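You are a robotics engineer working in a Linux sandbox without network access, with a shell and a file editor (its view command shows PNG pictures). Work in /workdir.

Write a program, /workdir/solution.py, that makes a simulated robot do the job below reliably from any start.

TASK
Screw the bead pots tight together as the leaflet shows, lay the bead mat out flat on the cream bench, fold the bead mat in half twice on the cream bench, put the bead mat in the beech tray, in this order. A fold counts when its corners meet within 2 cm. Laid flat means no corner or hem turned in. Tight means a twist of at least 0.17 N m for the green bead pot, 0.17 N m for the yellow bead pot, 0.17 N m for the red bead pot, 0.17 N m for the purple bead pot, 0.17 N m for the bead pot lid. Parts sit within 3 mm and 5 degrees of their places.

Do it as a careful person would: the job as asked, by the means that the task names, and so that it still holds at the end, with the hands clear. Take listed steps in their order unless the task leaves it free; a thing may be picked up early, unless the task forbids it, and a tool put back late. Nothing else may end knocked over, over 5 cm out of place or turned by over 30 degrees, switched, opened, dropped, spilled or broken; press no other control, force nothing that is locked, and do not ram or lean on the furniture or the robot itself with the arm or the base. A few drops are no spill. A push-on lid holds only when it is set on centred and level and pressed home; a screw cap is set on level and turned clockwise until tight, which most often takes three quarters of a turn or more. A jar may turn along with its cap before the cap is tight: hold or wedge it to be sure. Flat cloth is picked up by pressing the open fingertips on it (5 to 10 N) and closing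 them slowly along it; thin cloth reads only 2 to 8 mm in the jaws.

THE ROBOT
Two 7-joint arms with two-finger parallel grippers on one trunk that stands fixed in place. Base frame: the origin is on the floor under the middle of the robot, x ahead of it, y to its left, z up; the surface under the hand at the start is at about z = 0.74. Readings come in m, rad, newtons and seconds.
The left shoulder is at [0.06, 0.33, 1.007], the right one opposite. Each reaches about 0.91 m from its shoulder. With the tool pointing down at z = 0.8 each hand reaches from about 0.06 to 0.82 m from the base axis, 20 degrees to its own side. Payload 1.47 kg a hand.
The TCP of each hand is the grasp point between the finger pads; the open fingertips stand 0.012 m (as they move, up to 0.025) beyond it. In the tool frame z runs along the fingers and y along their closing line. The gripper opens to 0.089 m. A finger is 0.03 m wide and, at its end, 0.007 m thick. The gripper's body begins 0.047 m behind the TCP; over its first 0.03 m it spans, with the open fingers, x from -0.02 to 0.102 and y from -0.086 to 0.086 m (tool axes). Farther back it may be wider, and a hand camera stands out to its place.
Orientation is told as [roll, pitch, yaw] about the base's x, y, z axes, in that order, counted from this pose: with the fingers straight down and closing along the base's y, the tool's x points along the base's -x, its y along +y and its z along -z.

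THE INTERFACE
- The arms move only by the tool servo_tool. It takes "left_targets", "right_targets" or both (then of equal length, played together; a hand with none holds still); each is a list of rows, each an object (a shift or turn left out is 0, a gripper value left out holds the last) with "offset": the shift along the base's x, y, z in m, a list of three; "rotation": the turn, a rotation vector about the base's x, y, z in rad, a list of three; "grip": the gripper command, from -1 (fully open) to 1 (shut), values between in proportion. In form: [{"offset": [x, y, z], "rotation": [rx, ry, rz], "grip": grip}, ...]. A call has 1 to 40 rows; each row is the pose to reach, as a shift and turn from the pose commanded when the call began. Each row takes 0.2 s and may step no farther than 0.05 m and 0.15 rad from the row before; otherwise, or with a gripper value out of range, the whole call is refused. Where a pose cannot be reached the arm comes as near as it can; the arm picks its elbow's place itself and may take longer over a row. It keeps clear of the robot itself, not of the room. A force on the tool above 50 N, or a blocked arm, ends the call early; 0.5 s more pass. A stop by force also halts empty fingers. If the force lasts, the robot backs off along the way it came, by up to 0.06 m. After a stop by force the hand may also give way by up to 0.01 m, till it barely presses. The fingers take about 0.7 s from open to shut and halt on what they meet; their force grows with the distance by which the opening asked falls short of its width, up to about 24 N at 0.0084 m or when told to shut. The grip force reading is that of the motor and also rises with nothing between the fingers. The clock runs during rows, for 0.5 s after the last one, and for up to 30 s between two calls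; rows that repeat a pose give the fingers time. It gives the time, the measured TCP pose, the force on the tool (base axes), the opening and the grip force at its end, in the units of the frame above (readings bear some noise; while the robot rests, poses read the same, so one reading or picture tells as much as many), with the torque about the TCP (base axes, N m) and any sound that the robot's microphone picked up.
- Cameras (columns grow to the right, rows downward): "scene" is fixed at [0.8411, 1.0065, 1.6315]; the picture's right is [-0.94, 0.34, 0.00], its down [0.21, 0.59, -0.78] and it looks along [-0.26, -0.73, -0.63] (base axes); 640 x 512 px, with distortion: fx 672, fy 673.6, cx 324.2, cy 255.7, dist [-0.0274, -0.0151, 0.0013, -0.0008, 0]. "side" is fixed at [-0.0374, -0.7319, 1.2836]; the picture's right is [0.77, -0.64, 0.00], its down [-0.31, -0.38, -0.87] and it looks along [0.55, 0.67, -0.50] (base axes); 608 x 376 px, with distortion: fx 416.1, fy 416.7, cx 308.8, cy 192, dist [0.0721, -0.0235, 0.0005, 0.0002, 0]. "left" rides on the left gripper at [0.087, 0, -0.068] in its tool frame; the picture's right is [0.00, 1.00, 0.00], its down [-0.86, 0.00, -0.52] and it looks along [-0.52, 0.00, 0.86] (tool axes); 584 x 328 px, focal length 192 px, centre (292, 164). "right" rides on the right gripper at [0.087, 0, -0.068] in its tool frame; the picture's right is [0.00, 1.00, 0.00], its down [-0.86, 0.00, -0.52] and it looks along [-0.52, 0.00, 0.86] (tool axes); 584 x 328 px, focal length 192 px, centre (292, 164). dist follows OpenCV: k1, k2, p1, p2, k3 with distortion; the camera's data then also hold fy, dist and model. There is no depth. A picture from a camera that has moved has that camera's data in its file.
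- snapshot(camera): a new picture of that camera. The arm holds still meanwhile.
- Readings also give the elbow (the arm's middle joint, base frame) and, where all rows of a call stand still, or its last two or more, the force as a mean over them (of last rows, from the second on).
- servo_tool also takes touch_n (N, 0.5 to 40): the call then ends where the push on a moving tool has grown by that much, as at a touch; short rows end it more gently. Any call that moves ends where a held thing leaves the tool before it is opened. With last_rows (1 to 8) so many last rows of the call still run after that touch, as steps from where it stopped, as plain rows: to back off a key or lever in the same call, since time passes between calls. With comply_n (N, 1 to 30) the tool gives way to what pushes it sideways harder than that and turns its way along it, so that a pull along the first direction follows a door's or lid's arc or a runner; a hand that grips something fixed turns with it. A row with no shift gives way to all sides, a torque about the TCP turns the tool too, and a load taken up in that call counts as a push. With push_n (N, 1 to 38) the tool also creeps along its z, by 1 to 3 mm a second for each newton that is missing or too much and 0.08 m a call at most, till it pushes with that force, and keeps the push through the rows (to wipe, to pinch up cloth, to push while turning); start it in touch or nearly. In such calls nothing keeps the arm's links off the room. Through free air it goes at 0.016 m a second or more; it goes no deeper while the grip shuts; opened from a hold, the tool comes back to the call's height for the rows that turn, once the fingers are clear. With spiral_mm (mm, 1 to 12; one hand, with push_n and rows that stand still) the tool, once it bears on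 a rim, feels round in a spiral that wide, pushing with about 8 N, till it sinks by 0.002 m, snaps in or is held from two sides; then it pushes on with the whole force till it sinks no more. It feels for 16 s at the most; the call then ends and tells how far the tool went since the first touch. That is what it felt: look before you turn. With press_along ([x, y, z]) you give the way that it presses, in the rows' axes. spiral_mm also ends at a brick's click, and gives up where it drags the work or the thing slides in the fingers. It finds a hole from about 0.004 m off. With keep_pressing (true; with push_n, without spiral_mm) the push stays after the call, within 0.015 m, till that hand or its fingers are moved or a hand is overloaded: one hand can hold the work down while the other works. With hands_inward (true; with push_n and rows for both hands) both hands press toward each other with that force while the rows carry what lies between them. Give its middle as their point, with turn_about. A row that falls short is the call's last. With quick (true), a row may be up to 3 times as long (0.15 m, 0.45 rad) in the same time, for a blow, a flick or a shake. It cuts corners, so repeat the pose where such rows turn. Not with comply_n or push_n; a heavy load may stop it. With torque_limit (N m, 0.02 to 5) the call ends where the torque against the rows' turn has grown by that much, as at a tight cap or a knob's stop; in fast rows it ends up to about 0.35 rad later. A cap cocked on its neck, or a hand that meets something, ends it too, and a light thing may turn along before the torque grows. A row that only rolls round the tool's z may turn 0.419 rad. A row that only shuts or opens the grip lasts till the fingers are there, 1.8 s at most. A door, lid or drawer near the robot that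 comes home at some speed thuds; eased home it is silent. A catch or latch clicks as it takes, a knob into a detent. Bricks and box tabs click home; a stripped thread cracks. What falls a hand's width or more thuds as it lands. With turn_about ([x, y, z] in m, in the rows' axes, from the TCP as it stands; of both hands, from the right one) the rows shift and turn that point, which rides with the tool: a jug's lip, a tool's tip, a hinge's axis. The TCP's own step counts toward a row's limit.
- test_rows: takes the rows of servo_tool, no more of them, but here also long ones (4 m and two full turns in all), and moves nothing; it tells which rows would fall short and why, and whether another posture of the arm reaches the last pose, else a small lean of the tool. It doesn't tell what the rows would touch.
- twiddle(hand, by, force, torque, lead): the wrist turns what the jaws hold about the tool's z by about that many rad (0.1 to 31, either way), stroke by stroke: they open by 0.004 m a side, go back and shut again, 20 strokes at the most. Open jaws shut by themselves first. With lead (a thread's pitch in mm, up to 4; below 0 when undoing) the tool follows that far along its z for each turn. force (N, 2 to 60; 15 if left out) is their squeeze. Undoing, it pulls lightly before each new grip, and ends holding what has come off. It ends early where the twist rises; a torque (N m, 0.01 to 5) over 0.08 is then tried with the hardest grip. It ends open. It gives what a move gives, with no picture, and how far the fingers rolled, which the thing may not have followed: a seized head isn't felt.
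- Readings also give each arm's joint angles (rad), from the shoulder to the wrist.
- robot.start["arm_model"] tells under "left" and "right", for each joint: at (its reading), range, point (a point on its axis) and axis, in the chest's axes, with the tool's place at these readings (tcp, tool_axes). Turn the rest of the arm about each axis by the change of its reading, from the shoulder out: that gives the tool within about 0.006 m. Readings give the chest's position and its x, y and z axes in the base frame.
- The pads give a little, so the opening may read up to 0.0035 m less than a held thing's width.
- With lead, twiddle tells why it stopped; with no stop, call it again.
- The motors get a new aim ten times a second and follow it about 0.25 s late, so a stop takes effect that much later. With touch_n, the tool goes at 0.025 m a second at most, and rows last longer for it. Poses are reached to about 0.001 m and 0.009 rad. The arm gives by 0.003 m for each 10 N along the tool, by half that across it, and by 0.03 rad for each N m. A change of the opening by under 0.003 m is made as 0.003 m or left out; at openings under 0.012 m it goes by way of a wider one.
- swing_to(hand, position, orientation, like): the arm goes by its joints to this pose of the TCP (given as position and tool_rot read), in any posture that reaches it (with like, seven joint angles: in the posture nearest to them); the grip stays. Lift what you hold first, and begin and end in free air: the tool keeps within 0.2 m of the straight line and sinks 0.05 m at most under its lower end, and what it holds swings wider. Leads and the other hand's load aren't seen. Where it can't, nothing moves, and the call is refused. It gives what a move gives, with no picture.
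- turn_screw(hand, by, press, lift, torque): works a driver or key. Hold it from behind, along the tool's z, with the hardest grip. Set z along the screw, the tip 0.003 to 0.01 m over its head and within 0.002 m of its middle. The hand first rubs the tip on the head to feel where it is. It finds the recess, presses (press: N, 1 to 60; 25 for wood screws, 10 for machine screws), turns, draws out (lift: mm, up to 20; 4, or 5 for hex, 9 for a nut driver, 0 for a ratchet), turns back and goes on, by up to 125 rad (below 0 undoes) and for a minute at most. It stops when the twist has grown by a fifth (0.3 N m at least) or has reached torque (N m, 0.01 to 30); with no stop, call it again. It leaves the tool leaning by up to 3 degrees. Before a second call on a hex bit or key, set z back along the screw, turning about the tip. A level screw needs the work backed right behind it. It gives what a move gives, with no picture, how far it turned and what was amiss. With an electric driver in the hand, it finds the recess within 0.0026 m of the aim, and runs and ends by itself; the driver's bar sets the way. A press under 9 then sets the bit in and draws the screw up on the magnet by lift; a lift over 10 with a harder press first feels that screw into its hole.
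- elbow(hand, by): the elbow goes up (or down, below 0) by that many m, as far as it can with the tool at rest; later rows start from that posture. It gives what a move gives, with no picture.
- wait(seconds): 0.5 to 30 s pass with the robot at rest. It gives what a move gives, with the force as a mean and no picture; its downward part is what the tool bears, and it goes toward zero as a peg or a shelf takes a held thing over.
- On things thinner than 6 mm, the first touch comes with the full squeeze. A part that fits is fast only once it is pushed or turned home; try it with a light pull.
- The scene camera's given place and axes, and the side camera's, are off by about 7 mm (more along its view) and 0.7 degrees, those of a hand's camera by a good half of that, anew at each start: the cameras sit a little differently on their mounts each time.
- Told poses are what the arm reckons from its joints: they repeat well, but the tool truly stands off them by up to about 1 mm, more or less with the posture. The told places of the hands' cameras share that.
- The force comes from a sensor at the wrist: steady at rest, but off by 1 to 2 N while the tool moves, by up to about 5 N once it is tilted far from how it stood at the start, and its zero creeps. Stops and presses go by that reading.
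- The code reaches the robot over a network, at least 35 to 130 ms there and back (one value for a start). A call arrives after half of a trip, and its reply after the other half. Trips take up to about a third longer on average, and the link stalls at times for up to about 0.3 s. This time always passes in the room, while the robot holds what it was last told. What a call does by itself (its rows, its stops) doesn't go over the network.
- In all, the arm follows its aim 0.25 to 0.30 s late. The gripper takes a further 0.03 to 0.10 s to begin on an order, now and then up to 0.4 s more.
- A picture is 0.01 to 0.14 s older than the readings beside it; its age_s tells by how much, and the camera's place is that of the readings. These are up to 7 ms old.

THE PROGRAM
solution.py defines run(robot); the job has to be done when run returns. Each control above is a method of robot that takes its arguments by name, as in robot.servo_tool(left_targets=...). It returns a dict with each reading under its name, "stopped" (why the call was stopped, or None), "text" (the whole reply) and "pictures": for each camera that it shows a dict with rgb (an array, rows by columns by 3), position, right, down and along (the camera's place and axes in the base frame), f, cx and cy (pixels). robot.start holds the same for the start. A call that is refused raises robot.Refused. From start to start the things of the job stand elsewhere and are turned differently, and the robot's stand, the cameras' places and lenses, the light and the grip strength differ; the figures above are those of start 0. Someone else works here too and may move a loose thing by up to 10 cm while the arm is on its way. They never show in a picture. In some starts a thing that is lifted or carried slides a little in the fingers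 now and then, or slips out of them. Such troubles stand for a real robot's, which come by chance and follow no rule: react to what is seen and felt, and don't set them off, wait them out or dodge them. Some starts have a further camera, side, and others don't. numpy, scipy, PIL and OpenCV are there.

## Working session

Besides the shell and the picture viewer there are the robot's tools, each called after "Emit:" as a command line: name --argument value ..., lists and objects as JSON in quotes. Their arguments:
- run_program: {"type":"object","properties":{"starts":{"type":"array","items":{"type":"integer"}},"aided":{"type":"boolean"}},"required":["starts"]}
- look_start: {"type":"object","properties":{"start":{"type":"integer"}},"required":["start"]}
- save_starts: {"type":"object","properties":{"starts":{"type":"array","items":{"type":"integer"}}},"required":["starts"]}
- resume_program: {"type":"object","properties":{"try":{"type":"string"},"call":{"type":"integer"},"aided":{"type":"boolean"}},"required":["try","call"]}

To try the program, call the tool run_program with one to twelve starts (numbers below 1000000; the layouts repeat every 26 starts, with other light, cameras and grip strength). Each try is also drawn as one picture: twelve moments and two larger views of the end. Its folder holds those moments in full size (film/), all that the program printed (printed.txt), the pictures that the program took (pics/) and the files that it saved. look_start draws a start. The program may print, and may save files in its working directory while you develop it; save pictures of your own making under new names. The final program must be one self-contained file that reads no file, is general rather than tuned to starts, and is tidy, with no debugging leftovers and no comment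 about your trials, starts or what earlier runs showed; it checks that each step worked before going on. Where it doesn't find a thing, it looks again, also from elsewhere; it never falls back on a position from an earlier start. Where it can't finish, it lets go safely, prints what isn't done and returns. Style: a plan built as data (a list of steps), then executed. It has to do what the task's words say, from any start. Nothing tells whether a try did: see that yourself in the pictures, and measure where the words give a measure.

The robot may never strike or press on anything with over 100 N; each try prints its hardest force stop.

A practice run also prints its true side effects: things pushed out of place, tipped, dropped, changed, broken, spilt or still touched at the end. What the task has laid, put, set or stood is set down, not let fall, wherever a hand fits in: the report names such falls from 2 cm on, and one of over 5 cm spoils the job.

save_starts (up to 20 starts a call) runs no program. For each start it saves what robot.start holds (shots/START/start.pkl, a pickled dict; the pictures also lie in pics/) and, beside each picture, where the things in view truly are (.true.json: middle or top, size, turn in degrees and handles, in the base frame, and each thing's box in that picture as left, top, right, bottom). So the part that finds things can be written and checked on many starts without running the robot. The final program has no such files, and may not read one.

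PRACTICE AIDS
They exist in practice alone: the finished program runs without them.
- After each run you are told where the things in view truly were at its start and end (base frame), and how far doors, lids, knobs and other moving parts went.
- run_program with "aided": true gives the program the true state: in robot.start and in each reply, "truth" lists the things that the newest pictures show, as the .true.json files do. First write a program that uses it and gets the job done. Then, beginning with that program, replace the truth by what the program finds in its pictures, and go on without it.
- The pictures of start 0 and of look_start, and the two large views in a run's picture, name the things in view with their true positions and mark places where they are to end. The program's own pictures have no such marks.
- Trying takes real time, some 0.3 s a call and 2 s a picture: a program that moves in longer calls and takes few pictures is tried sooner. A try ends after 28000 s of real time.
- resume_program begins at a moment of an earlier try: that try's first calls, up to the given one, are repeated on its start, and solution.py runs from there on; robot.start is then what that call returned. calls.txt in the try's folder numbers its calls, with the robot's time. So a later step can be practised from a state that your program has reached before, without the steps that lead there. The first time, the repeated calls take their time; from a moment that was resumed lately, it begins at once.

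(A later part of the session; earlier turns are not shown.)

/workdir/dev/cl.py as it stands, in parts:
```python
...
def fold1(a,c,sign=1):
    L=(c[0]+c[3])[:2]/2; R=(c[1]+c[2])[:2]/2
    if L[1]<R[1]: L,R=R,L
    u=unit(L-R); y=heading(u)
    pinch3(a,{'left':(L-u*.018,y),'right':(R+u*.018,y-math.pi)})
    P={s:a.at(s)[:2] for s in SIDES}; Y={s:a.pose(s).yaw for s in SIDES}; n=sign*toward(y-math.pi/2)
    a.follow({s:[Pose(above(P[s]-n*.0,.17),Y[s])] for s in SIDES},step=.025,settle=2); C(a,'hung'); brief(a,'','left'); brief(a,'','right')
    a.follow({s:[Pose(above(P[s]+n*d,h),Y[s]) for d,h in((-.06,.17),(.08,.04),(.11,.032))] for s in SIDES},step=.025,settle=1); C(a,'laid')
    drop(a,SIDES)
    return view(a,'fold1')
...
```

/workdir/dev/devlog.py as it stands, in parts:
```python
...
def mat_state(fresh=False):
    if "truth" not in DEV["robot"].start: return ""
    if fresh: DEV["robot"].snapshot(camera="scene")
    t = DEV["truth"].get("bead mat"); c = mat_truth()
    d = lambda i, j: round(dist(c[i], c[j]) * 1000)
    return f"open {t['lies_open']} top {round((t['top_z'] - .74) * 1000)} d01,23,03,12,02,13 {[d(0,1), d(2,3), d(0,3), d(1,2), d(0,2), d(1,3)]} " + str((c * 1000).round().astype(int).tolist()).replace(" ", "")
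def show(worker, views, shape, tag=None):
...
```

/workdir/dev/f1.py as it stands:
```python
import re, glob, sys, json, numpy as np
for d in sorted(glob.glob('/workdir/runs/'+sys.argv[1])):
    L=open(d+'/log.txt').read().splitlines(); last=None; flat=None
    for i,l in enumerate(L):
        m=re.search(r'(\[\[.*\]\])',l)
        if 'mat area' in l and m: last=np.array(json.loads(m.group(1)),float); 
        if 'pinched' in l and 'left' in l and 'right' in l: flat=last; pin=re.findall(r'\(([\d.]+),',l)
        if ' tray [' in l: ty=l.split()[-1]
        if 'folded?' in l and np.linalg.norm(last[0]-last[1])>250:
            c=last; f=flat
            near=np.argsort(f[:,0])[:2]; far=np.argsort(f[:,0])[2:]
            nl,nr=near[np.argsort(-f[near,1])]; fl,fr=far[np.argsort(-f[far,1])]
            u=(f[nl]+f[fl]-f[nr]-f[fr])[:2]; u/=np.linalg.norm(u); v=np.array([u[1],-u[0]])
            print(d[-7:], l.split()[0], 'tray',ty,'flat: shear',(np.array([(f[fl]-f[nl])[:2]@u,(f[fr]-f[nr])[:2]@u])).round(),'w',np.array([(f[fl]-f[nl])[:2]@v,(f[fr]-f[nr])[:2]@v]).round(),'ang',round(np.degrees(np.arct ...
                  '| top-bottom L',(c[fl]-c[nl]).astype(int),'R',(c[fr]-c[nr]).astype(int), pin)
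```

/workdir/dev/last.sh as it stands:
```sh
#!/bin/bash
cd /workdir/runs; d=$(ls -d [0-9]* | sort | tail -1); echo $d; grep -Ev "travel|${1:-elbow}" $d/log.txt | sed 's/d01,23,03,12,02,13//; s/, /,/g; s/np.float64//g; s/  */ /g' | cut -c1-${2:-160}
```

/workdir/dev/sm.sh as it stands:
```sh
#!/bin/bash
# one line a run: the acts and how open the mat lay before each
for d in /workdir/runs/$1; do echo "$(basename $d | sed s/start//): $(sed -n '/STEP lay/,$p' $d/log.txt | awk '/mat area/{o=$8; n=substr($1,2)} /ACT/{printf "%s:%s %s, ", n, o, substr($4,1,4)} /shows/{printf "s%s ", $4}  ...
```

Emit:
run_program --starts '[0,1,2,3,4,5,6,7,9,10,11,12]' --aided true

```text
start 0: the program ran to its end; ended at 572 s after 300 calls; force stops 0; side effects: none; picture: runs/063_start0/film.png
truly, at the start (base frame, m): blue bead pot middle [0.578, 0.153, 0.756], turned 87.0 degrees; green bead pot middle [0.674, -0.043, 0.756], turned 127.0 degrees; yellow bead pot middle [0.494, 0.053, 0.756], turned -48.0 degrees; red bead pot middle [0.559, -0.067, 0.756], turned -78.0 degrees; purple bead pot middle [0.683, -0.25, 0.756], turned 137.0 degrees; bead pot lid middle [0.775, 0.319, 0.747], turned 41.0 degrees; bead mat middle [0.519, 0.259, 0.76], its own corners [[0.529, 0.393, 0.741], [0.552, 0.29, 0.741], [0.532, 0.222, 0.785], [0.523, 0.31, 0.795]], 25% lying open; cream bench top [0.637, -0.04, 0.74], turned -90.0 degrees; beech tray top [0.488, -0.334, 0.745], turned -86.0 degrees; beech tray middle [0.488, -0.334, 0.752], turned -86.0 degrees; bead pot leaflet middle [0.831, -0.04, 0.873], turned -90.0 degrees
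truly, at the end (base frame, m): blue bead pot middle [0.643, 0.52, 0.756], turned 52.0 degrees; green bead pot middle [0.596, -0.579, 0.756], turned 69.0 degrees; yellow bead pot middle [0.702, 0.522, 0.756], turned -54.0 degrees; red bead pot middle [0.651, -0.63, 0.756], turned -101.0 degrees; purple bead pot middle [0.53, -0.63, 0.756], turned 54.0 degrees; bead pot lid middle [0.575, 0.529, 0.747], turned 30.0 degrees; bead mat middle [0.516, 0.019, 0.742], its own corners [[0.391, 0.199, 0.743], [0.39, -0.158, 0.741], [0.628, -0.158, 0.741], [0.638, 0.192, 0.752]], 98% lying open; cream bench top [0.637, -0.04, 0.74], turned -90.0 degrees; beech tray top [0.488, -0.334, 0.745], turned -86.0 degrees; bead pot leaflet middle [0.831, -0.04, 0.873], turned -90.0 degrees
<run_path>.Trouble: the bead mat would not lie flat

start 1: the program ran to its end; ended at 808 s after 424 calls; force stops 1, the hardest at 50 N; side effects: bm mat is still touched; picture: runs/063_start1/film.png
truly, at the start (base frame, m): blue bead pot middle [0.68, 0.045, 0.756], turned 33.0 degrees; green bead pot middle [0.55, -0.114, 0.756], turned 75.0 degrees; yellow bead pot middle [0.698, -0.042, 0.756], turned 26.0 degrees; red bead pot middle [0.708, -0.189, 0.756], turned -26.0 degrees; purple bead pot middle [0.742, -0.351, 0.756], turned -1.0 degrees; bead pot lid middle [0.685, 0.227, 0.747], turned 114.0 degrees; bead mat middle [0.5, 0.12, 0.758], its own corners [[0.559, 0.247, 0.741], [0.541, 0.131, 0.741], [0.497, 0.084, 0.777], [0.529, 0.149, 0.784]], 28% lying open; cream bench top [0.687, -0.14, 0.74], turned -90.0 degrees; beech tray top [0.556, -0.384, 0.745], turned -85.0 degrees; beech tray middle [0.556, -0.384, 0.752], turned -85.0 degrees
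truly, at the end (base frame, m): blue bead pot middle [0.719, 0.437, 0.756], turned 62.0 degrees; green bead pot middle [0.601, -0.716, 0.756], turned 91.0 degrees; yellow bead pot middle [0.536, -0.722, 0.756], turned 35.0 degrees; red bead pot middle [0.63, -0.666, 0.756], turned -28.0 degrees; purple bead pot middle [0.475, -0.717, 0.756], turned 45.0 degrees; bead pot lid middle [0.654, 0.438, 0.747], turned 113.0 degrees; bead mat middle [0.531, 0.003, 0.743], its own corners [[0.43, 0.173, 0.754], [0.423, -0.175, 0.741], [0.643, -0.177, 0.741], [0.639, 0.18, 0.749]], 86% lying open; cream bench top [0.687, -0.14, 0.74], turned -90.0 degrees; beech tray top [0.556, -0.384, 0.745], turned -85.0 degrees; beech tray middle [0.556, -0.384, 0.752], turned -85.0 degrees; bead pot leaflet middle [0.881, -0.14, 0.873], turned -90.0 degrees
RuntimeError: dev time cap

start 2: the program ran to its end; ended at 581 s after 298 calls; force stops 1, the hardest at 50 N; side effects: none; picture: runs/063_start2/film.png
truly, at the start (base frame, m): blue bead pot middle [0.668, 0.109, 0.756], turned 114.0 degrees; green bead pot middle [0.621, -0.128, 0.756], turned 78.0 degrees; yellow bead pot middle [0.643, 0.021, 0.756], turned -63.0 degrees; red bead pot middle [0.664, 0.211, 0.756], turned -163.0 degrees; purple bead pot middle [0.708, -0.067, 0.756], turned -142.0 degrees; bead pot lid middle [0.889, 0.181, 0.747], turned 157.0 degrees; bead mat middle [0.476, 0.213, 0.756], its own corners [[0.436, 0.335, 0.76], [0.511, 0.237, 0.75], [0.395, 0.079, 0.746], [0.574, 0.27, 0.741]], 35% lying open; cream bench top [0.687, -0.09, 0.74], turned -90.0 degrees; beech tray top [0.605, -0.342, 0.745], turned -82.0 degrees
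truly, at the end (base frame, m): blue bead pot middle [0.581, 0.489, 0.755], turned 109.0 degrees; green bead pot middle [0.635, -0.665, 0.756], turned 99.0 degrees; yellow bead pot middle [0.749, 0.018, 0.765], turned -35.0 degrees; red bead pot middle [0.645, 0.487, 0.756], turned -175.0 degrees; purple bead pot middle [0.572, -0.666, 0.756], turned 153.0 degrees; bead pot lid middle [0.715, 0.446, 0.747], turned 98.0 degrees; bead mat middle [0.518, 0.037, 0.742], its own corners [[0.642, 0.207, 0.742], [0.631, -0.142, 0.741], [0.382, -0.132, 0.741], [0.401, 0.221, 0.747]], 98% lying open; cream bench top [0.687, -0.09, 0.74], turned -90.0 degrees; beech tray top [0.605, -0.342, 0.745], turned -82.0 degrees; beech tray middle [0.605, -0.342, 0.752], turned -82.0 degrees
<run_path>.Trouble: the bead mat would not lie flat

start 3: the program ran to its end; ended at 435 s after 230 calls; force stops 2, the hardest at 50 N; side effects: none; picture: runs/063_start3/film.png
truly, at the start (base frame, m): blue bead pot middle [0.586, -0.075, 0.756], turned -98.0 degrees; green bead pot middle [0.694, -0.182, 0.756], turned -168.0 degrees; yellow bead pot middle [0.716, -0.08, 0.756], turned 20.0 degrees; red bead pot middle [0.596, -0.255, 0.756], turned -42.0 degrees; purple bead pot middle [0.69, -0.378, 0.756], turned -164.0 degrees; bead pot lid middle [0.71, 0.155, 0.747], turned -143.0 degrees; bead mat middle [0.479, 0.052, 0.755], its own corners [[0.543, 0.172, 0.741], [0.522, 0.071, 0.741], [0.475, 0.009, 0.767], [0.555, 0.026, 0.741]], 28% lying open; cream bench top [0.687, -0.19, 0.74], turned -90.0 degrees; beech tray top [0.642, -0.579, 0.745], turned -73.0 degrees
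truly, at the end (base frame, m): blue bead pot middle [0.732, 0.386, 0.756], turned -116.0 degrees; green bead pot middle [0.439, -0.759, 0.756], turned -171.0 degrees; yellow bead pot middle [0.516, -0.71, 0.756], turned -16.0 degrees; red bead pot middle [0.564, -0.765, 0.756], turned -81.0 degrees; purple bead pot middle [0.508, -0.768, 0.756], turned -164.0 degrees; bead pot lid middle [0.661, 0.386, 0.747], turned -138.0 degrees; bead mat middle [0.553, 0.042, 0.742], its own corners [[0.443, 0.233, 0.743], [0.413, -0.121, 0.741], [0.661, -0.148, 0.743], [0.629, 0.185, 0.742]], 97% lying open; cream bench top [0.687, -0.19, 0.74], turned -90.0 degrees; beech tray top [0.647, -0.582, 0.745], turned -72.0 degrees; bead pot leaflet middle [0.881, -0.19, 0.873], turned -90.0 degrees
<run_path>.Trouble: the bead mat would not lie flat

start 4: the program ran to its end; ended at 801 s after 405 calls; force stops 2, the hardest at 50 N; side effects: bm mat is still touched; picture: runs/063_start4/film.png
truly, at the start (base frame, m): blue bead pot middle [0.572, 0.007, 0.756], turned 175.0 degrees; green bead pot middle [0.719, -0.16, 0.756], turned -52.0 degrees; yellow bead pot middle [0.727, -0.063, 0.756], turned -70.0 degrees; red bead pot middle [0.604, 0.11, 0.756], turned 15.0 degrees; purple bead pot middle [0.552, -0.066, 0.756], turned 10.0 degrees; bead pot lid middle [0.767, 0.317, 0.747], turned 141.0 degrees; bead mat middle [0.5, 0.252, 0.756], its own corners [[0.497, 0.38, 0.765], [0.536, 0.26, 0.755], [0.409, 0.133, 0.781], [0.587, 0.322, 0.741]], 34% lying open; cream bench top [0.687, -0.04, 0.74], turned -90.0 degrees; beech tray top [0.586, -0.394, 0.745], turned -72.0 degrees; beech tray middle [0.586, -0.394, 0.752], turned -72.0 degrees
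truly, at the end (base frame, m): blue bead pot middle [0.662, -0.624, 0.756], turned 135.0 degrees; green bead pot middle [0.602, -0.624, 0.756], turned -81.0 degrees; yellow bead pot middle [0.535, -0.623, 0.756], turned -124.0 degrees; red bead pot middle [0.633, 0.53, 0.756], turned -2.0 degrees; purple bead pot middle [0.695, 0.531, 0.756], turned -6.0 degrees; bead pot lid middle [0.569, 0.515, 0.747], turned 146.0 degrees; bead mat middle [0.518, -0.003, 0.745], its own corners [[0.623, 0.12, 0.742], [0.649, -0.167, 0.741], [0.405, -0.128, 0.74], [0.434, 0.131, 0.774]], 76% lying open; cream bench top [0.687, -0.04, 0.74], turned -90.0 degrees; beech tray top [0.581, -0.368, 0.745], turned -71.0 degrees; beech tray middle [0.581, -0.368, 0.752], turned -71.0 degrees
RuntimeError: dev time cap

start 5: the program ran to its end; ended at 614 s after 311 calls; force stops 1, the hardest at 50 N; side effects: none; picture: runs/063_start5/film.png
truly, at the start (base frame, m): blue bead pot middle [0.638, 0.153, 0.756], turned -109.0 degrees; green bead pot middle [0.578, -0.086, 0.756], turned -146.0 degrees; yellow bead pot middle [0.689, 0.062, 0.756], turned -84.0 degrees; red bead pot middle [0.68, -0.05, 0.756], turned 56.0 degrees; purple bead pot middle [0.627, -0.207, 0.756], turned 16.0 degrees; bead pot lid middle [0.676, 0.235, 0.747], turned -96.0 degrees; bead mat middle [0.501, 0.263, 0.758], its own corners [[0.486, 0.387, 0.765], [0.543, 0.294, 0.741], [0.506, 0.221, 0.778], [0.516, 0.294, 0.783]], 24% lying open; cream bench top [0.687, -0.04, 0.74], turned -90.0 degrees; beech tray top [0.54, -0.404, 0.745], turned -82.0 degrees; beech tray middle [0.54, -0.404, 0.752], turned -82.0 degrees
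truly, at the end (base frame, m): blue bead pot middle [0.689, 0.542, 0.756], turned -117.0 degrees; green bead pot middle [0.665, -0.613, 0.756], turned -134.0 degrees; yellow bead pot middle [0.565, 0.54, 0.756], turned -84.0 degrees; red bead pot middle [0.538, -0.609, 0.756], turned 56.0 degrees; purple bead pot middle [0.602, -0.612, 0.756], turned -22.0 degrees; bead pot lid middle [0.631, 0.542, 0.747], turned -96.0 degrees; bead mat middle [0.584, 0.019, 0.742], its own corners [[0.703, -0.151, 0.741], [0.698, 0.174, 0.741], [0.462, 0.198, 0.741], [0.459, -0.149, 0.742]], 97% lying open; cream bench top [0.687, -0.04, 0.74], turned -90.0 degrees; beech tray top [0.54, -0.404, 0.745], turned -82.0 degrees; bead pot leaflet middle [0.863, -0.074, 0.873], turned -95.0 degrees; beech tray middle [0.54, -0.404, 0.752], turned -82.0 degrees
<run_path>.Trouble: the bead mat would not lie flat

start 6: the program ran to its end; ended at 706 s after 338 calls; force stops 1, the hardest at 50 N; side effects: none; picture: runs/063_start6/film.png
truly, at the start (base frame, m): blue bead pot middle [0.617, 0.024, 0.756], turned -98.0 degrees; green bead pot middle [0.53, -0.075, 0.756], turned -45.0 degrees; yellow bead pot middle [0.623, 0.273, 0.756], turned -58.0 degrees; red bead pot middle [0.6, 0.109, 0.756], turned -76.0 degrees; purple bead pot middle [0.619, -0.123, 0.756], turned -105.0 degrees; bead pot lid middle [0.51, 0.072, 0.747], turned -37.0 degrees; bead mat middle [0.411, 0.301, 0.756], its own corners [[0.393, 0.424, 0.759], [0.455, 0.324, 0.745], [0.415, 0.253, 0.768], [0.493, 0.348, 0.741]], 28% lying open; cream bench top [0.587, -0.04, 0.74], turned -90.0 degrees; beech tray top [0.518, -0.37, 0.745], turned -101.0 degrees; bead pot leaflet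 middle [0.781, -0.04, 0.873], turned -90.0 degrees; beech tray middle [0.518, -0.37, 0.752], turned -101.0 degrees
truly, at the end (base frame, m): blue bead pot middle [0.572, 0.538, 0.756], turned -135.0 degrees; green bead pot middle [0.661, -0.617, 0.756], turned -80.0 degrees; yellow bead pot middle [0.707, 0.476, 0.756], turned -63.0 degrees; red bead pot middle [0.63, 0.537, 0.756], turned -79.0 degrees; purple bead pot middle [0.594, -0.617, 0.756], turned -158.0 degrees; bead pot lid middle [0.691, 0.536, 0.747], turned -17.0 degrees; bead mat middle [0.509, -0.095, 0.746], its own corners [[0.463, 0.08, 0.744], [0.444, -0.217, 0.792], [0.441, -0.23, 0.787], [0.466, 0.076, 0.743]], 46% lying open; cream bench top [0.587, -0.04, 0.74], turned -90.0 degrees; beech tray top [0.518, -0.343, 0.745], turned -102.0 degrees; beech tray middle [0.518, -0.343, 0.752], turned -102.0 degrees; bead pot leaflet middle [0.781, -0.04, 0.873], turned -90.0 degrees

start 7: the program ran to its end; ended at 605 s after 310 calls; force stops 2, the hardest at 50 N; side effects: none; picture: runs/063_start7/film.png
truly, at the start (base frame, m): blue bead pot middle [0.53, -0.156, 0.756], turned -96.0 degrees; green bead pot middle [0.562, -0.325, 0.756], turned -161.0 degrees; yellow bead pot middle [0.413, -0.141, 0.756], turned -90.0 degrees; red bead pot middle [0.503, 0.036, 0.756], turned 82.0 degrees; purple bead pot middle [0.409, -0.246, 0.756], turned -166.0 degrees; bead pot lid middle [0.516, 0.122, 0.747], turned 47.0 degrees; bead mat middle [0.337, 0.106, 0.757], its own corners [[0.37, 0.243, 0.743], [0.377, 0.114, 0.741], [0.332, 0.056, 0.763], [0.417, 0.148, 0.741]], 30% lying open; cream bench top [0.537, -0.19, 0.74], turned -90.0 degrees; beech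 tray top [0.437, -0.53, 0.745], turned -95.0 degrees; bead pot leaflet middle [0.728, -0.174, 0.873], turned -89.0 degrees
truly, at the end (base frame, m): blue bead pot middle [0.6, -0.71, 0.756], turned -93.0 degrees; green bead pot middle [0.441, -0.763, 0.756], turned -123.0 degrees; yellow bead pot middle [0.503, -0.759, 0.756], turned -96.0 degrees; red bead pot middle [0.726, 0.392, 0.756], turned 117.0 degrees; purple bead pot middle [0.437, -0.343, 0.755], turned 154.0 degrees; bead pot lid middle [0.662, 0.391, 0.746], turned 44.0 degrees; bead mat middle [0.409, -0.238, 0.752], its own corners [[0.357, -0.069, 0.749], [0.412, -0.319, 0.777], [0.347, -0.401, 0.746], [0.361, -0.071, 0.742]], 45% lying open; cream bench top [0.537, -0.19, 0.74], turned -90.0 degrees; beech tray top [0.435, -0.484, 0.745], turned -97.0 degrees; beech tray middle [0.435, -0.484, 0.752], turned -97.0 degrees; bead pot leaflet middle [0.728, -0.174, 0.873], turned -89.0 degrees

start 9: the program ran to its end; ended at 682 s after 304 calls; force stops 1, the hardest at 50 N; side effects: none; picture: runs/063_start9/film.png
truly, at the start (base frame, m): blue bead pot middle [0.425, -0.175, 0.756], turned 50.0 degrees; green bead pot middle [0.513, -0.192, 0.756], turned 8.0 degrees; yellow bead pot middle [0.471, -0.054, 0.756], turned -159.0 degrees; red bead pot middle [0.667, 0.096, 0.756], turned 70.0 degrees; purple bead pot middle [0.432, -0.358, 0.756], turned -14.0 degrees; bead pot lid middle [0.515, 0.062, 0.747], turned -54.0 degrees; bead mat middle [0.379, 0.092, 0.76], its own corners [[0.369, 0.213, 0.755], [0.418, 0.101, 0.753], [0.361, 0.038, 0.789], [0.462, 0.129, 0.741]], 25% lying open; cream bench top [0.537, -0.19, 0.74], turned -90.0 degrees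; beech tray top [0.432, -0.57, 0.745], turned -99.0 degrees; beech tray middle [0.432, -0.57, 0.752], turned -99.0 degrees; bead pot leaflet middle [0.721, -0.222, 0.873], turned -92.0 degrees
truly, at the end (base frame, m): blue bead pot middle [0.562, -0.772, 0.756], turned 25.0 degrees; green bead pot middle [0.441, -0.771, 0.756], turned 2.0 degrees; yellow bead pot middle [0.597, -0.723, 0.756], turned -153.0 degrees; red bead pot middle [0.72, 0.38, 0.756], turned 110.0 degrees; purple bead pot middle [0.502, -0.778, 0.756], turned -12.0 degrees; bead pot lid middle [0.372, -0.771, 0.747], turned 16.0 degrees; bead mat middle [0.415, -0.295, 0.746], its own corners [[0.351, -0.438, 0.786], [0.367, -0.118, 0.741], [0.37, -0.121, 0.756], [0.349, -0.437, 0.786]], 48% lying open; cream bench top [0.537, -0.19, 0.74], turned -90.0 degrees; beech tray top [0.433, -0.549, 0.745], turned -100.0 degrees; beech tray middle [0.433, -0.549, 0.752], turned -100.0 degrees; bead pot leaflet middle [0.721, -0.222, 0.873], turned -92.0 degrees

start 10: the program ran to its end; ended at 805 s after 415 calls; force stops 0; side effects: bm mat is still touched; picture: runs/063_start10/film.png
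truly, at the start (base frame, m): blue bead pot middle [0.644, -0.106, 0.756], turned -37.0 degrees; green bead pot middle [0.678, -0.223, 0.756], turned 81.0 degrees; yellow bead pot middle [0.686, 0.257, 0.756], turned 150.0 degrees; red bead pot middle [0.647, 0.007, 0.756], turned 18.0 degrees; purple bead pot middle [0.516, -0.186, 0.756], turned 60.0 degrees; bead pot lid middle [0.564, 0.093, 0.747], turned -89.0 degrees; bead mat middle [0.418, 0.153, 0.76], its own corners [[0.392, 0.271, 0.764], [0.462, 0.17, 0.745], [0.427, 0.089, 0.791], [0.422, 0.212, 0.769]], 23% lying open; cream bench top [0.637, -0.09, 0.74], turned -90.0 degrees; beech tray top [0.614, -0.438, 0.745], turned -84.0 degrees
truly, at the end (base frame, m): blue bead pot middle [0.577, -0.672, 0.756], turned -26.0 degrees; green bead pot middle [0.512, -0.664, 0.756], turned -5.0 degrees; yellow bead pot middle [0.579, 0.486, 0.756], turned 147.0 degrees; red bead pot middle [0.647, 0.485, 0.756], turned 24.0 degrees; purple bead pot middle [0.636, -0.668, 0.756], turned 64.0 degrees; bead pot lid middle [0.7, 0.485, 0.747], turned -131.0 degrees; bead mat middle [0.519, 0.013, 0.745], its own corners [[0.528, 0.187, 0.74], [0.378, -0.056, 0.741], [0.539, -0.209, 0.752], [0.428, 0.085, 0.756]], 54% lying open; cream bench top [0.637, -0.09, 0.74], turned -90.0 degrees; beech tray top [0.609, -0.414, 0.745], turned -86.0 degrees; beech tray middle [0.609, -0.414, 0.752], turned -86.0 degrees; bead pot leaflet middle [0.828, -0.077, 0.873], turned -92.0 degrees
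RuntimeError: dev time cap

start 11: the program ran to its end; ended at 634 s after 334 calls; force stops 3, the hardest at 50 N; side effects: none; picture: runs/063_start11/film.png
truly, at the start (base frame, m): blue bead pot middle [0.634, -0.041, 0.756], turned 82.0 degrees; green bead pot middle [0.413, -0.046, 0.756], turned -60.0 degrees; yellow bead pot middle [0.555, 0.132, 0.756], turned -67.0 degrees; red bead pot middle [0.584, 0.042, 0.756], turned 88.0 degrees; purple bead pot middle [0.526, -0.113, 0.756], turned 71.0 degrees; bead pot lid middle [0.619, 0.237, 0.747], turned -8.0 degrees; bead mat middle [0.47, 0.307, 0.758], its own corners [[0.419, 0.42, 0.754], [0.502, 0.33, 0.75], [0.48, 0.265, 0.771], [0.494, 0.382, 0.741]], 26% lying open; cream bench top [0.587, -0.04, 0.74], turned -90.0 degrees; beech tray top [0.48, -0.381, 0.745], turned -86.0 degrees; beech tray middle [0.48, -0.381, 0.752], turned -86.0 degrees; bead pot leaflet middle [0.781, -0.04, 0.873], turned -90.0 degrees
truly, at the end (base frame, m): blue bead pot middle [0.529, -0.632, 0.756], turned 9.0 degrees; green bead pot middle [0.655, -0.63, 0.756], turned -45.0 degrees; yellow bead pot middle [0.702, 0.521, 0.756], turned -45.0 degrees; red bead pot middle [0.645, 0.522, 0.756], turned 93.0 degrees; purple bead pot middle [0.595, -0.633, 0.756], turned 71.0 degrees; bead pot lid middle [0.581, 0.523, 0.747], turned -51.0 degrees; bead mat middle [0.441, -0.061, 0.747], its own corners [[0.385, 0.053, 0.744], [0.35, -0.122, 0.741], [0.413, 0.042, 0.75], [0.382, 0.044, 0.747]], 33% lying open; cream bench top [0.587, -0.04, 0.74], turned -90.0 degrees; beech tray top [0.478, -0.362, 0.745], turned -86.0 degrees; beech tray middle [0.478, -0.362, 0.752], turned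 -86.0 degrees; bead pot leaflet middle [0.781, -0.04, 0.873], turned -90.0 degrees

start 12: the program ran to its end; ended at 680 s after 359 calls; force stops 3, the hardest at 50 N; side effects: none; picture: runs/063_start12/film.png
truly, at the start (base frame, m): blue bead pot middle [0.65, 0.034, 0.756], turned 87.0 degrees; green bead pot middle [0.614, -0.092, 0.756], turned -127.0 degrees; yellow bead pot middle [0.699, 0.273, 0.756], turned -32.0 degrees; red bead pot middle [0.618, 0.114, 0.756], turned -32.0 degrees; purple bead pot middle [0.725, 0.039, 0.756], turned -106.0 degrees; bead pot lid middle [0.855, 0.272, 0.747], turned -128.0 degrees; bead mat middle [0.482, 0.24, 0.757], its own corners [[0.438, 0.358, 0.755], [0.514, 0.264, 0.749], [0.418, 0.111, 0.78], [0.562, 0.306, 0.741]], 31% lying open; cream bench top [0.687, -0.04, 0.74], turned -90.0 degrees; beech tray top [0.659, -0.433, 0.745], turned -76.0 degrees
truly, at the end (base frame, m): blue bead pot middle [0.629, 0.542, 0.756], turned 148.0 degrees; green bead pot middle [0.661, -0.611, 0.756], turned -111.0 degrees; yellow bead pot middle [0.568, 0.545, 0.756], turned -38.0 degrees; red bead pot middle [0.688, 0.54, 0.756], turned -34.0 degrees; purple bead pot middle [0.705, 0.475, 0.756], turned -47.0 degrees; bead pot lid middle [0.498, 0.563, 0.747], turned -172.0 degrees; bead mat middle [0.544, -0.001, 0.742], its own corners [[0.399, 0.161, 0.743], [0.438, -0.187, 0.741], [0.649, -0.166, 0.741], [0.645, 0.177, 0.743]], 89% lying open; cream bench top [0.687, -0.04, 0.74], turned -90.0 degrees; beech tray top [0.653, -0.415, 0.745], turned -78.0 degrees; bead pot leaflet middle [0.88, -0.042, 0.873], turned -90.0 degrees; beech tray middle [0.653, -0.415, 0.752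], turned -78.0 degrees
<run_path>.Trouble: the bead mat would not lie flat
```

```bash
cd /workdir/dev; ./sm.sh '063_*' | cut -c1-620
```

```text
063_0: 62:0.28 diag, [0.31] s0.35 s0.164 96:0.54 hem, slip <setback the bead mat slipped from the fi> 118:0.39 diag, r r <setback the bead mat stays bunched up> 138:0.27 diag, [0.32] s0.326 s0.127 175:0.53 hem, [0.28] 211:0.59 hem, [0.28] 240:0.71 hem, [0.28] 267:0.71 hem, [0.28] 292:0.89 smoo, r <    raise Trouble("the bead mat would no> <<run_path>.Trouble: the bead mat would n> end 0.89 572s]
063_1: r r 65:0.28 diag, [0.37] 106:0.58 hem, [0.26] 131:0.94 brus, 141:0.94 scra, [0.24] 162:0.7 hem, [0.29] 189:0.99 smoo, 200:1.0 FLAT 222:GAP122 <setback gross> 227:0.5 diag, [0.30] s0.416 s0.11 261:0.52 hem, [0.26] 290:0.74 hem, [0.28] 319:0.92 brus, 329:0.93 hem, [0.26] 351:0.93 brus, 361:0.97 scra, slip [0.26] 386:0.67 hem, [0.25] 409:0.98 FLAT <    if DEV["t"] > DEV.get("cap", 1150): > <RuntimeError: dev time cap> end 0.98 807s]
063_10: 57:0.23 diag, [0.33] 92:0.51 hem, r [0.26] 121:0.83 hem, [0.28] 146:0.93 brus, 156:0.96 scra, [0.26] 178:0.67 hem, slip [0.24] 207:0.87 hem, [0.23] 231:0.98 smoo, 242:0.99 FLAT 264:GAP26 r <setback the edge of the bead mat could n> 287:0.47 diag, [0.38] s0.306 s0.154 321:0.57 hem, r [0.24] 352:0.7 hem, [0.29] slip <setback the bead mat slipped from the fi> r 384:0.35 diag, [0.37] <    if DEV["t"] > DEV.get("cap", 1150): > <RuntimeError: dev time cap> end 0.41 805s]
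063_11: 55:0.26 diag, [0.36] s0.173 s0.173 91:0.55 hem, [0.24] 122:0.79 hem, slip <setback the bead mat slipped from the fi> 141:0.42 diag, slip slip <setback the bead mat could not be pinche> 173:0.28 diag, slip [0.38] s0.269 s0.149 215:0.57 hem, [0.25] 247:0.77 hem, [0.28] 273:0.96 smoo, 284:0.98 FLAT 306:GAP27 r 332:GAP178 <setback gross> end 0.33 633s]
063_12: 57:0.31 diag, [0.36] s0.239 s0.3 96:0.51 hem, [0.26] 128:0.84 hem, [0.27] 153:0.98 FLAT 175:GAP5 <setback the edge of the bead mat could n> 197:0.49 diag, [0.38] s0.153 s0.168 231:0.59 hem, [0.28] 261:0.94 brus, 271:0.87 hem, [0.28] 296:0.9 brus, 306:0.92 hem, [0.26] 329:0.88 smoo, 340:0.91 smoo, r r 351:0.89 smoo, r r <    raise Trouble("the bead mat would no> <<run_path>.Trouble: the bead mat would n> end 0.89 680s]
063_2: 74:0.35 diag, [0.30] 110:0.37 hem, r [0.29] 132:0.43 hem, [0.29] 170:0.43 diag, [0.38] s0.311 s0.148 203:0.48 hem, [0.28] 235:0.91 brus, 245:0.92 scra, [0.25] 267:0.75 hem, [0.26] 290:0.96 smoo, <    raise Trouble("the bead mat would no> <<run_path>.Trouble: the bead mat would n> end 0.96 580s]
063_3: 57:0.28 diag, [0.37] s0.686 s0.116 93:0.59 hem, [0.26] 122:0.88 hem, slip [0.29] 155:0.9 smoo, r 166:0.91 smoo, r 177:0.92 smoo, r 188:0.92 hem, [0.27] 212:0.96 brus, 222:0.97 smoo, r <    raise Trouble("the bead mat would no> <<run_path>.Trouble: the bead mat would n> end 0.97 435s]
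063_4: 55:0.34 diag, [0.37] 92:0.37 hem, [0.26] 120:0.87 brus, 130:0.88 hem, [0.29] 155:0.96 hem, [0.28] 180:0.92 brus, 190:0.96 hem, [0.26] 212:0.98 FLAT 234:GAP30 259:GAP211 <setback gross> 264:0.39 diag, [0.37] s0.282 s0.273 300:0.53 hem, [0.28] 332:0.57 diag, r r [0.34] s0.581 s0.506 375:0.49 hem, [0.26] <    if DEV["t"] > DEV.get("cap", 1150): > <RuntimeError: dev time cap> end 0.49 801s]
063_5: 61:0.24 diag, [0.32] 95:0.37 hem, [0.24] 124:0.59 diag, [0.37] 159:0.41 diag, r r [0.34] s0.336 s0.125 198:0.53 hem, [0.28] 232:0.68 hem, [0.24] 256:0.72 hem, [0.26] 280:0.85 hem, [0.26] 304:0.96 brus, <    raise Trouble("the bead mat would no> <<run_path>.Trouble: the bead mat would n> end 0.96 614s]
063_6: 55:0.28 diag, [0.36] 89:0.42 diag, slip [0.37] 134:0.42 diag, [0.38] 168:0.45 diag, [0.37] 203:0.46 diag, [0.37] 235:0.43 hem, [0.22] 259:0.77 hem, [0.29] 285:0.97 smoo, r r 296:1.0 FLAT 318:GAP19 <setback the edge of the bead mat could n> end 0.5 706s]
063_7: 71:0.3 diag, [0.36] s0.34 s0.151 109:0.59 hem, [0.27] 141:0.97 FLAT 163:GAP9 <setback the edge of the bead mat could n> 181:0.48 diag, [0.38] s0.144 s0.351 216:0.46 hem, [0.26] 246:0.46 hem, [0.27] 271:0.46 FLAT 293:GAP14 slip <setback the bead mat slipped from the fi> end 0.5 605s]
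063_9: 60:0.25 diag, <setback the bead mat could not be pinche> 93:0.26 diag, [0.31] 127:0.48 hem, [0.24] 156:0.84 hem, [0.29] 178:0.68 diag, [0.38] r s0.248 s0.133 213:0.59 hem, [0.27] 245:0.96 smoo, 256:0.99 smoo, 267:1.0 FLAT 288:GAP15 <setback the edge of the bead mat could n> end 0.51 681s]
```

```bash
cd /workdir/runs; for d in 063_start*; do grep -h "OVERHANG\|\] end \|scooped\|folded?\|stopped in" $d/log.txt | sed 's/d01,23,03,12,02,13//; s/, /,/g; s/np.float64//g; s/  */ /g' | awk -v d=${d#063_start} '/OVERHANG/{o=$4} /\] end /{printf "\n%s o%s dep %s %s", d, o, $(NF-8), $NF} /scooped/{printf " jaw %s", $5} /folded/{printf " -> %s %s;", $(NF-2), $NF} /stopped in/{s=$0; sub(/.*stopped in/,"",s); printf " !%s%s", substr($1,2), substr(s,1,42)}'; done | cut -c1-260
```

```text
 !41 row 18 (right hand): the held thing left  !107 row 9 (left hand): the held thing left th !54 row 15 (right hand): the force on the too -> L[0,-7,1]R[-80,-89,22] 122; !367 row 2 (left hand): the held thing left th !184 row 2 (left hand): the held thing lef
10 o0.025 dep 0.0132 [[471,-12,1],[494,-353,26],[493,-350,27],[496,-6,5]] jaw 0.0 !371 row 17 (left hand): the held thing left t !23 row 17 (right hand): the force on the too !41 row 11 (left hand): the force on the tool !47 row 18 (right hand): the force on t
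11 o0.025 dep 0.0087 [[385,53,4],[405,-292,27],[429,-303,30],[383,44,7]] jaw 0.0112 -> Q[[-3,-9,3],[28,-11,6],[-35,-175,-3]] 178; !29 row 16 (left hand): the force on the tool !35 row 12 (left hand): the force on the tool !47 row 15 (left hand): the force on t
12 o0.025 dep 0.0074 [[488,-22,2],[529,-357,35],[533,-360,33],[488,-18,1]] jaw 0.0 !23 row 6 (left hand): the held thing left th !35 row 6 (left hand): the held thing left th !56 row 11 (left hand): the force on the tool !29 row 14 (right hand): the force on t
4 o0.025 dep 0.0126 [[482,38,5],[525,-290,43],[529,-309,33],[456,24,5]] jaw 0.002 -> Q[[26,13,3],[20,9,0],[-44,-186,1]] 211; !23 row 6 (right hand): the held thing left t !35 row 11 (left hand): the force on the tool !34 row 17 (left hand): the force on the to
6 o0.025 dep 0.0138 [[463,80,5],[437,-248,47],[437,-264,37],[466,76,3]] jaw 0.0 !17 row 4 (right hand): the held thing left t !35 row 10 (left hand): the held thing left t !48 row 15 (right hand): the force on the too !58 row 5 (right hand): the held thing lef
7 o0.025 dep 0.0094 [[356,-83,3],[341,-424,23],[349,-428,23],[361,-85,1]] jaw 0.0 -> Q[[0,0,0],[4,-2,-7],[4,-2,-7]] 14;
7 o0.025 dep 0.0145 [[357,-69,9],[364,-419,20],[350,-420,18],[361,-71,2]] jaw 0.0008 !306 row 14 (right hand): the held thing left  !43 row 23 (right hand): the force on the too -> L[2,-3,15]R[-2,3,0] 15;
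9 o0.025 dep 0.0083 [[346,-461,33],[367,-118,1],[369,-121,16],[344,-458,33]] jaw 0.0
```

```bash
cd /workdir/runs; for d in 063_start*; do awk -v d=${d#063_start} '/mat area/{c=$NF} /STEP fold.*once/{f=1} f&&/pinched/{p=$0; sub(/.*pinched/,"",p); c0=c} f&&/folded\?/{s=$0; sub(/.*folded\?/,"",s); print d, $1, c0, p, s; f=0}' $d/log.txt; done | sed "s/, /,/g; s/  */ /g; s/'left'://; s/'right'://" | cut -c1-200; cd ../dev; python3 f1.py '062_*' | cut -c1-150
```

```text
1 [222 [[652,186,1],[656,-168,4],[402,-174,1],[398,178,1]] { (0.0023,0.0341), (0.002,0.0345)} [12.3 -4.3] 0.488 9 L[0,-7,1]R[-80,-89,22] GAP 122
10 [264 [[633,167,2],[650,-185,5],[397,-204,1],[381,146,5]] { (0.002,0.0338), (0.0024,0.0331)} [10.2 2.6] 0.51 6 L[25,6,4]R[-1,3,1] GAP 26
11 [306 [[606,168,1],[590,-181,1],[349,-184,4],[349,168,2]] { (0.002,0.0341), (0.002,0.0335)} [12.8 1.1] 0.507 12 L[-2,-9,3]R[24,-11,3] GAP 27
12 [175 [[432,174,1],[447,-176,3],[693,-162,1],[682,186,1]] { (0.0023,0.0336), (0.0023,0.0336)} [6.5 4.9] 0.51 5 L[0,-4,1]R[-4,3,2] GAP 5
4 [234 [[441,181,3],[429,-171,13],[678,-180,1],[687,169,1]] { (0.0024,0.0339), (0.0024,0.0322)} [10.1 10.4] 0.525 9 L[26,14,0]R[-4,19,10] GAP 30
6 [318 [[335,173,1],[325,-175,13],[575,-192,2],[584,160,1]] { (0.0025,0.034), (0.0025,0.0336)} [8.4 5.6] 0.517 5 L[-3,4,2]R[0,16,10] GAP 19
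7 [163 [[248,162,1],[255,-183,1],[502,-182,9],[502,167,1]] { (0.0025,0.0343), (0.0025,0.0351)} [25.7 8.9] 0.541 5 L[-5,2,2]R[-8,4,0] GAP 9
7 [293 [[355,-81,23],[344,-408,12],[350,-408,6],[359,-88,3]] { (0.0017,0.0344), (0.0025,0.0344)} [13.3 6.7] 0.517 7 Q[[0,0,0],[4,-2,-7],[4,-2,-7]] GAP 14
9 [288 [[499,-164,7],[488,190,1],[238,180,16],[246,-173,1]] { (0.0026,0.0346), (0.0026,0.0348)} [19.7 9. ] 0.538 5 L[2,-3,15]R[-2,3,0] GAP 15
start26 [545 tray -86.0 flat: shear [ 1. -0.] w [252. 253.] ang 0 | top-bottom L [6 5 3] R [-7  3 -3] ['0.0024', '0.0024']
start27 [412 tray -85.0 flat: shear [ 2. -3.] w [252. 256.] ang -5 | top-bottom L [ 5 -1 -4] R [ 7 -5 -3] ['0.0023', '0.0023']
start28 [518 tray -82.0 flat: shear [-10.  -1.] w [254. 249.] ang -4 | top-bottom L [ 5 -2 -5] R [ 8 -2 -4] ['0.0032', '0.0024']
start28 [651 tray -82.0 flat: shear [-0. -1.] w [245. 256.] ang -6 | top-bottom L [ 16   5 -10] R [ 10  -3 -11] ['0.0024', '0.0024']
start30 [505 tray -72.0 flat: shear [-1. 13.] w [255. 250.] ang 1 | top-bottom L [ 1 -1 -1] R [ 13   7 -13] ['0.0023', '0.0023']
start31 [601 tray -82.0 flat: shear [-8.  3.] w [240. 254.] ang 2 | top-bottom L [-16 -11   0] R [  8   1 -17] ['0.0025', '0.0025']
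start32 [496 tray -101.0 flat: shear [-9.  5.] w [254. 252.] ang 4 | top-bottom L [9 1 0] R [ 8  1 -1] ['0.0023', '0.0023']
start33 [389 tray -95.0 flat: shear [-1. -1.] w [255. 245.] ang -6 | top-bottom L [ 6 -4 -3] R [ 8 -2 -9] ['0.0024', '0.0024']
start33 [556 tray -95.0 flat: shear [7. 3.] w [249. 248.] ang -2 | top-bottom L [-13  13  -6] R [  7   0 -23] ['0.0024', '0.0024']
start35 [385 tray -98.0 flat: shear [-5. -8.] w [252. 251.] ang 1 | top-bottom L [ 2 -4 -4] R [  8  -1 -24] ['0.0024', '0.0024']
start35 [541 tray -98.0 flat: shear [ -6. -11.] w [246. 250.] ang 0 | top-bottom L [ 6 -2  0] R [ -1   5 -21] ['0.0024', '0.0024']
start36 [394 tray -84.0 flat: shear [-7.  4.] w [239. 251.] ang -2 | top-bottom L [ 4 -3  0] R [10 -3 -8] ['0.0024', '0.0024']
start47 [444 tray -86.0 flat: shear [-4. -3.] w [242. 255.] ang 0 | top-bottom L [  1   0 -10] R [  6  -2 -10] ['0.0023', '0.0023']
```

```bash
cd /workdir/dev; rm -f /workdir/view/s.png; python3 - <<'EOF'
import cv2, numpy as np
R='/workdir/runs/063_start'
ims=[cv2.imread(f'{R}{s}/m{n}.png') for s,n in ((1,222),(10,264),(11,306),(4,234))]
ims=[i[50:260] for i in ims]
cv2.imwrite('/workdir/view/s.png', np.vstack([np.hstack(ims[:2]),np.hstack(ims[2:])]))
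EOF
sed -n 253,266p /workdir/runs/063_start10/calls.txt; ls /workdir/runs/063_start10/pics | head -12
```

```text
253 463.0 s servo_tool
254 465.1 s servo_tool
255 474.3 s servo_tool
256 475.8 s servo_tool
257 479.5 s servo_tool
258 484.1 s servo_tool
259 486.7 s servo_tool
260 490.1 s servo_tool
261 493.1 s servo_tool
262 494.1 s servo_tool
263 494.2 s snapshot
264 494.4 s snapshot
265 495.4 s servo_tool
266 496.3 s servo_tool
000_left.json
000_left.png
000_right.json
000_right.png
000_scene.json
000_scene.png
000_side.json
000_side.png
002_left.json
002_left.png
003_right.json
003_right.png
```

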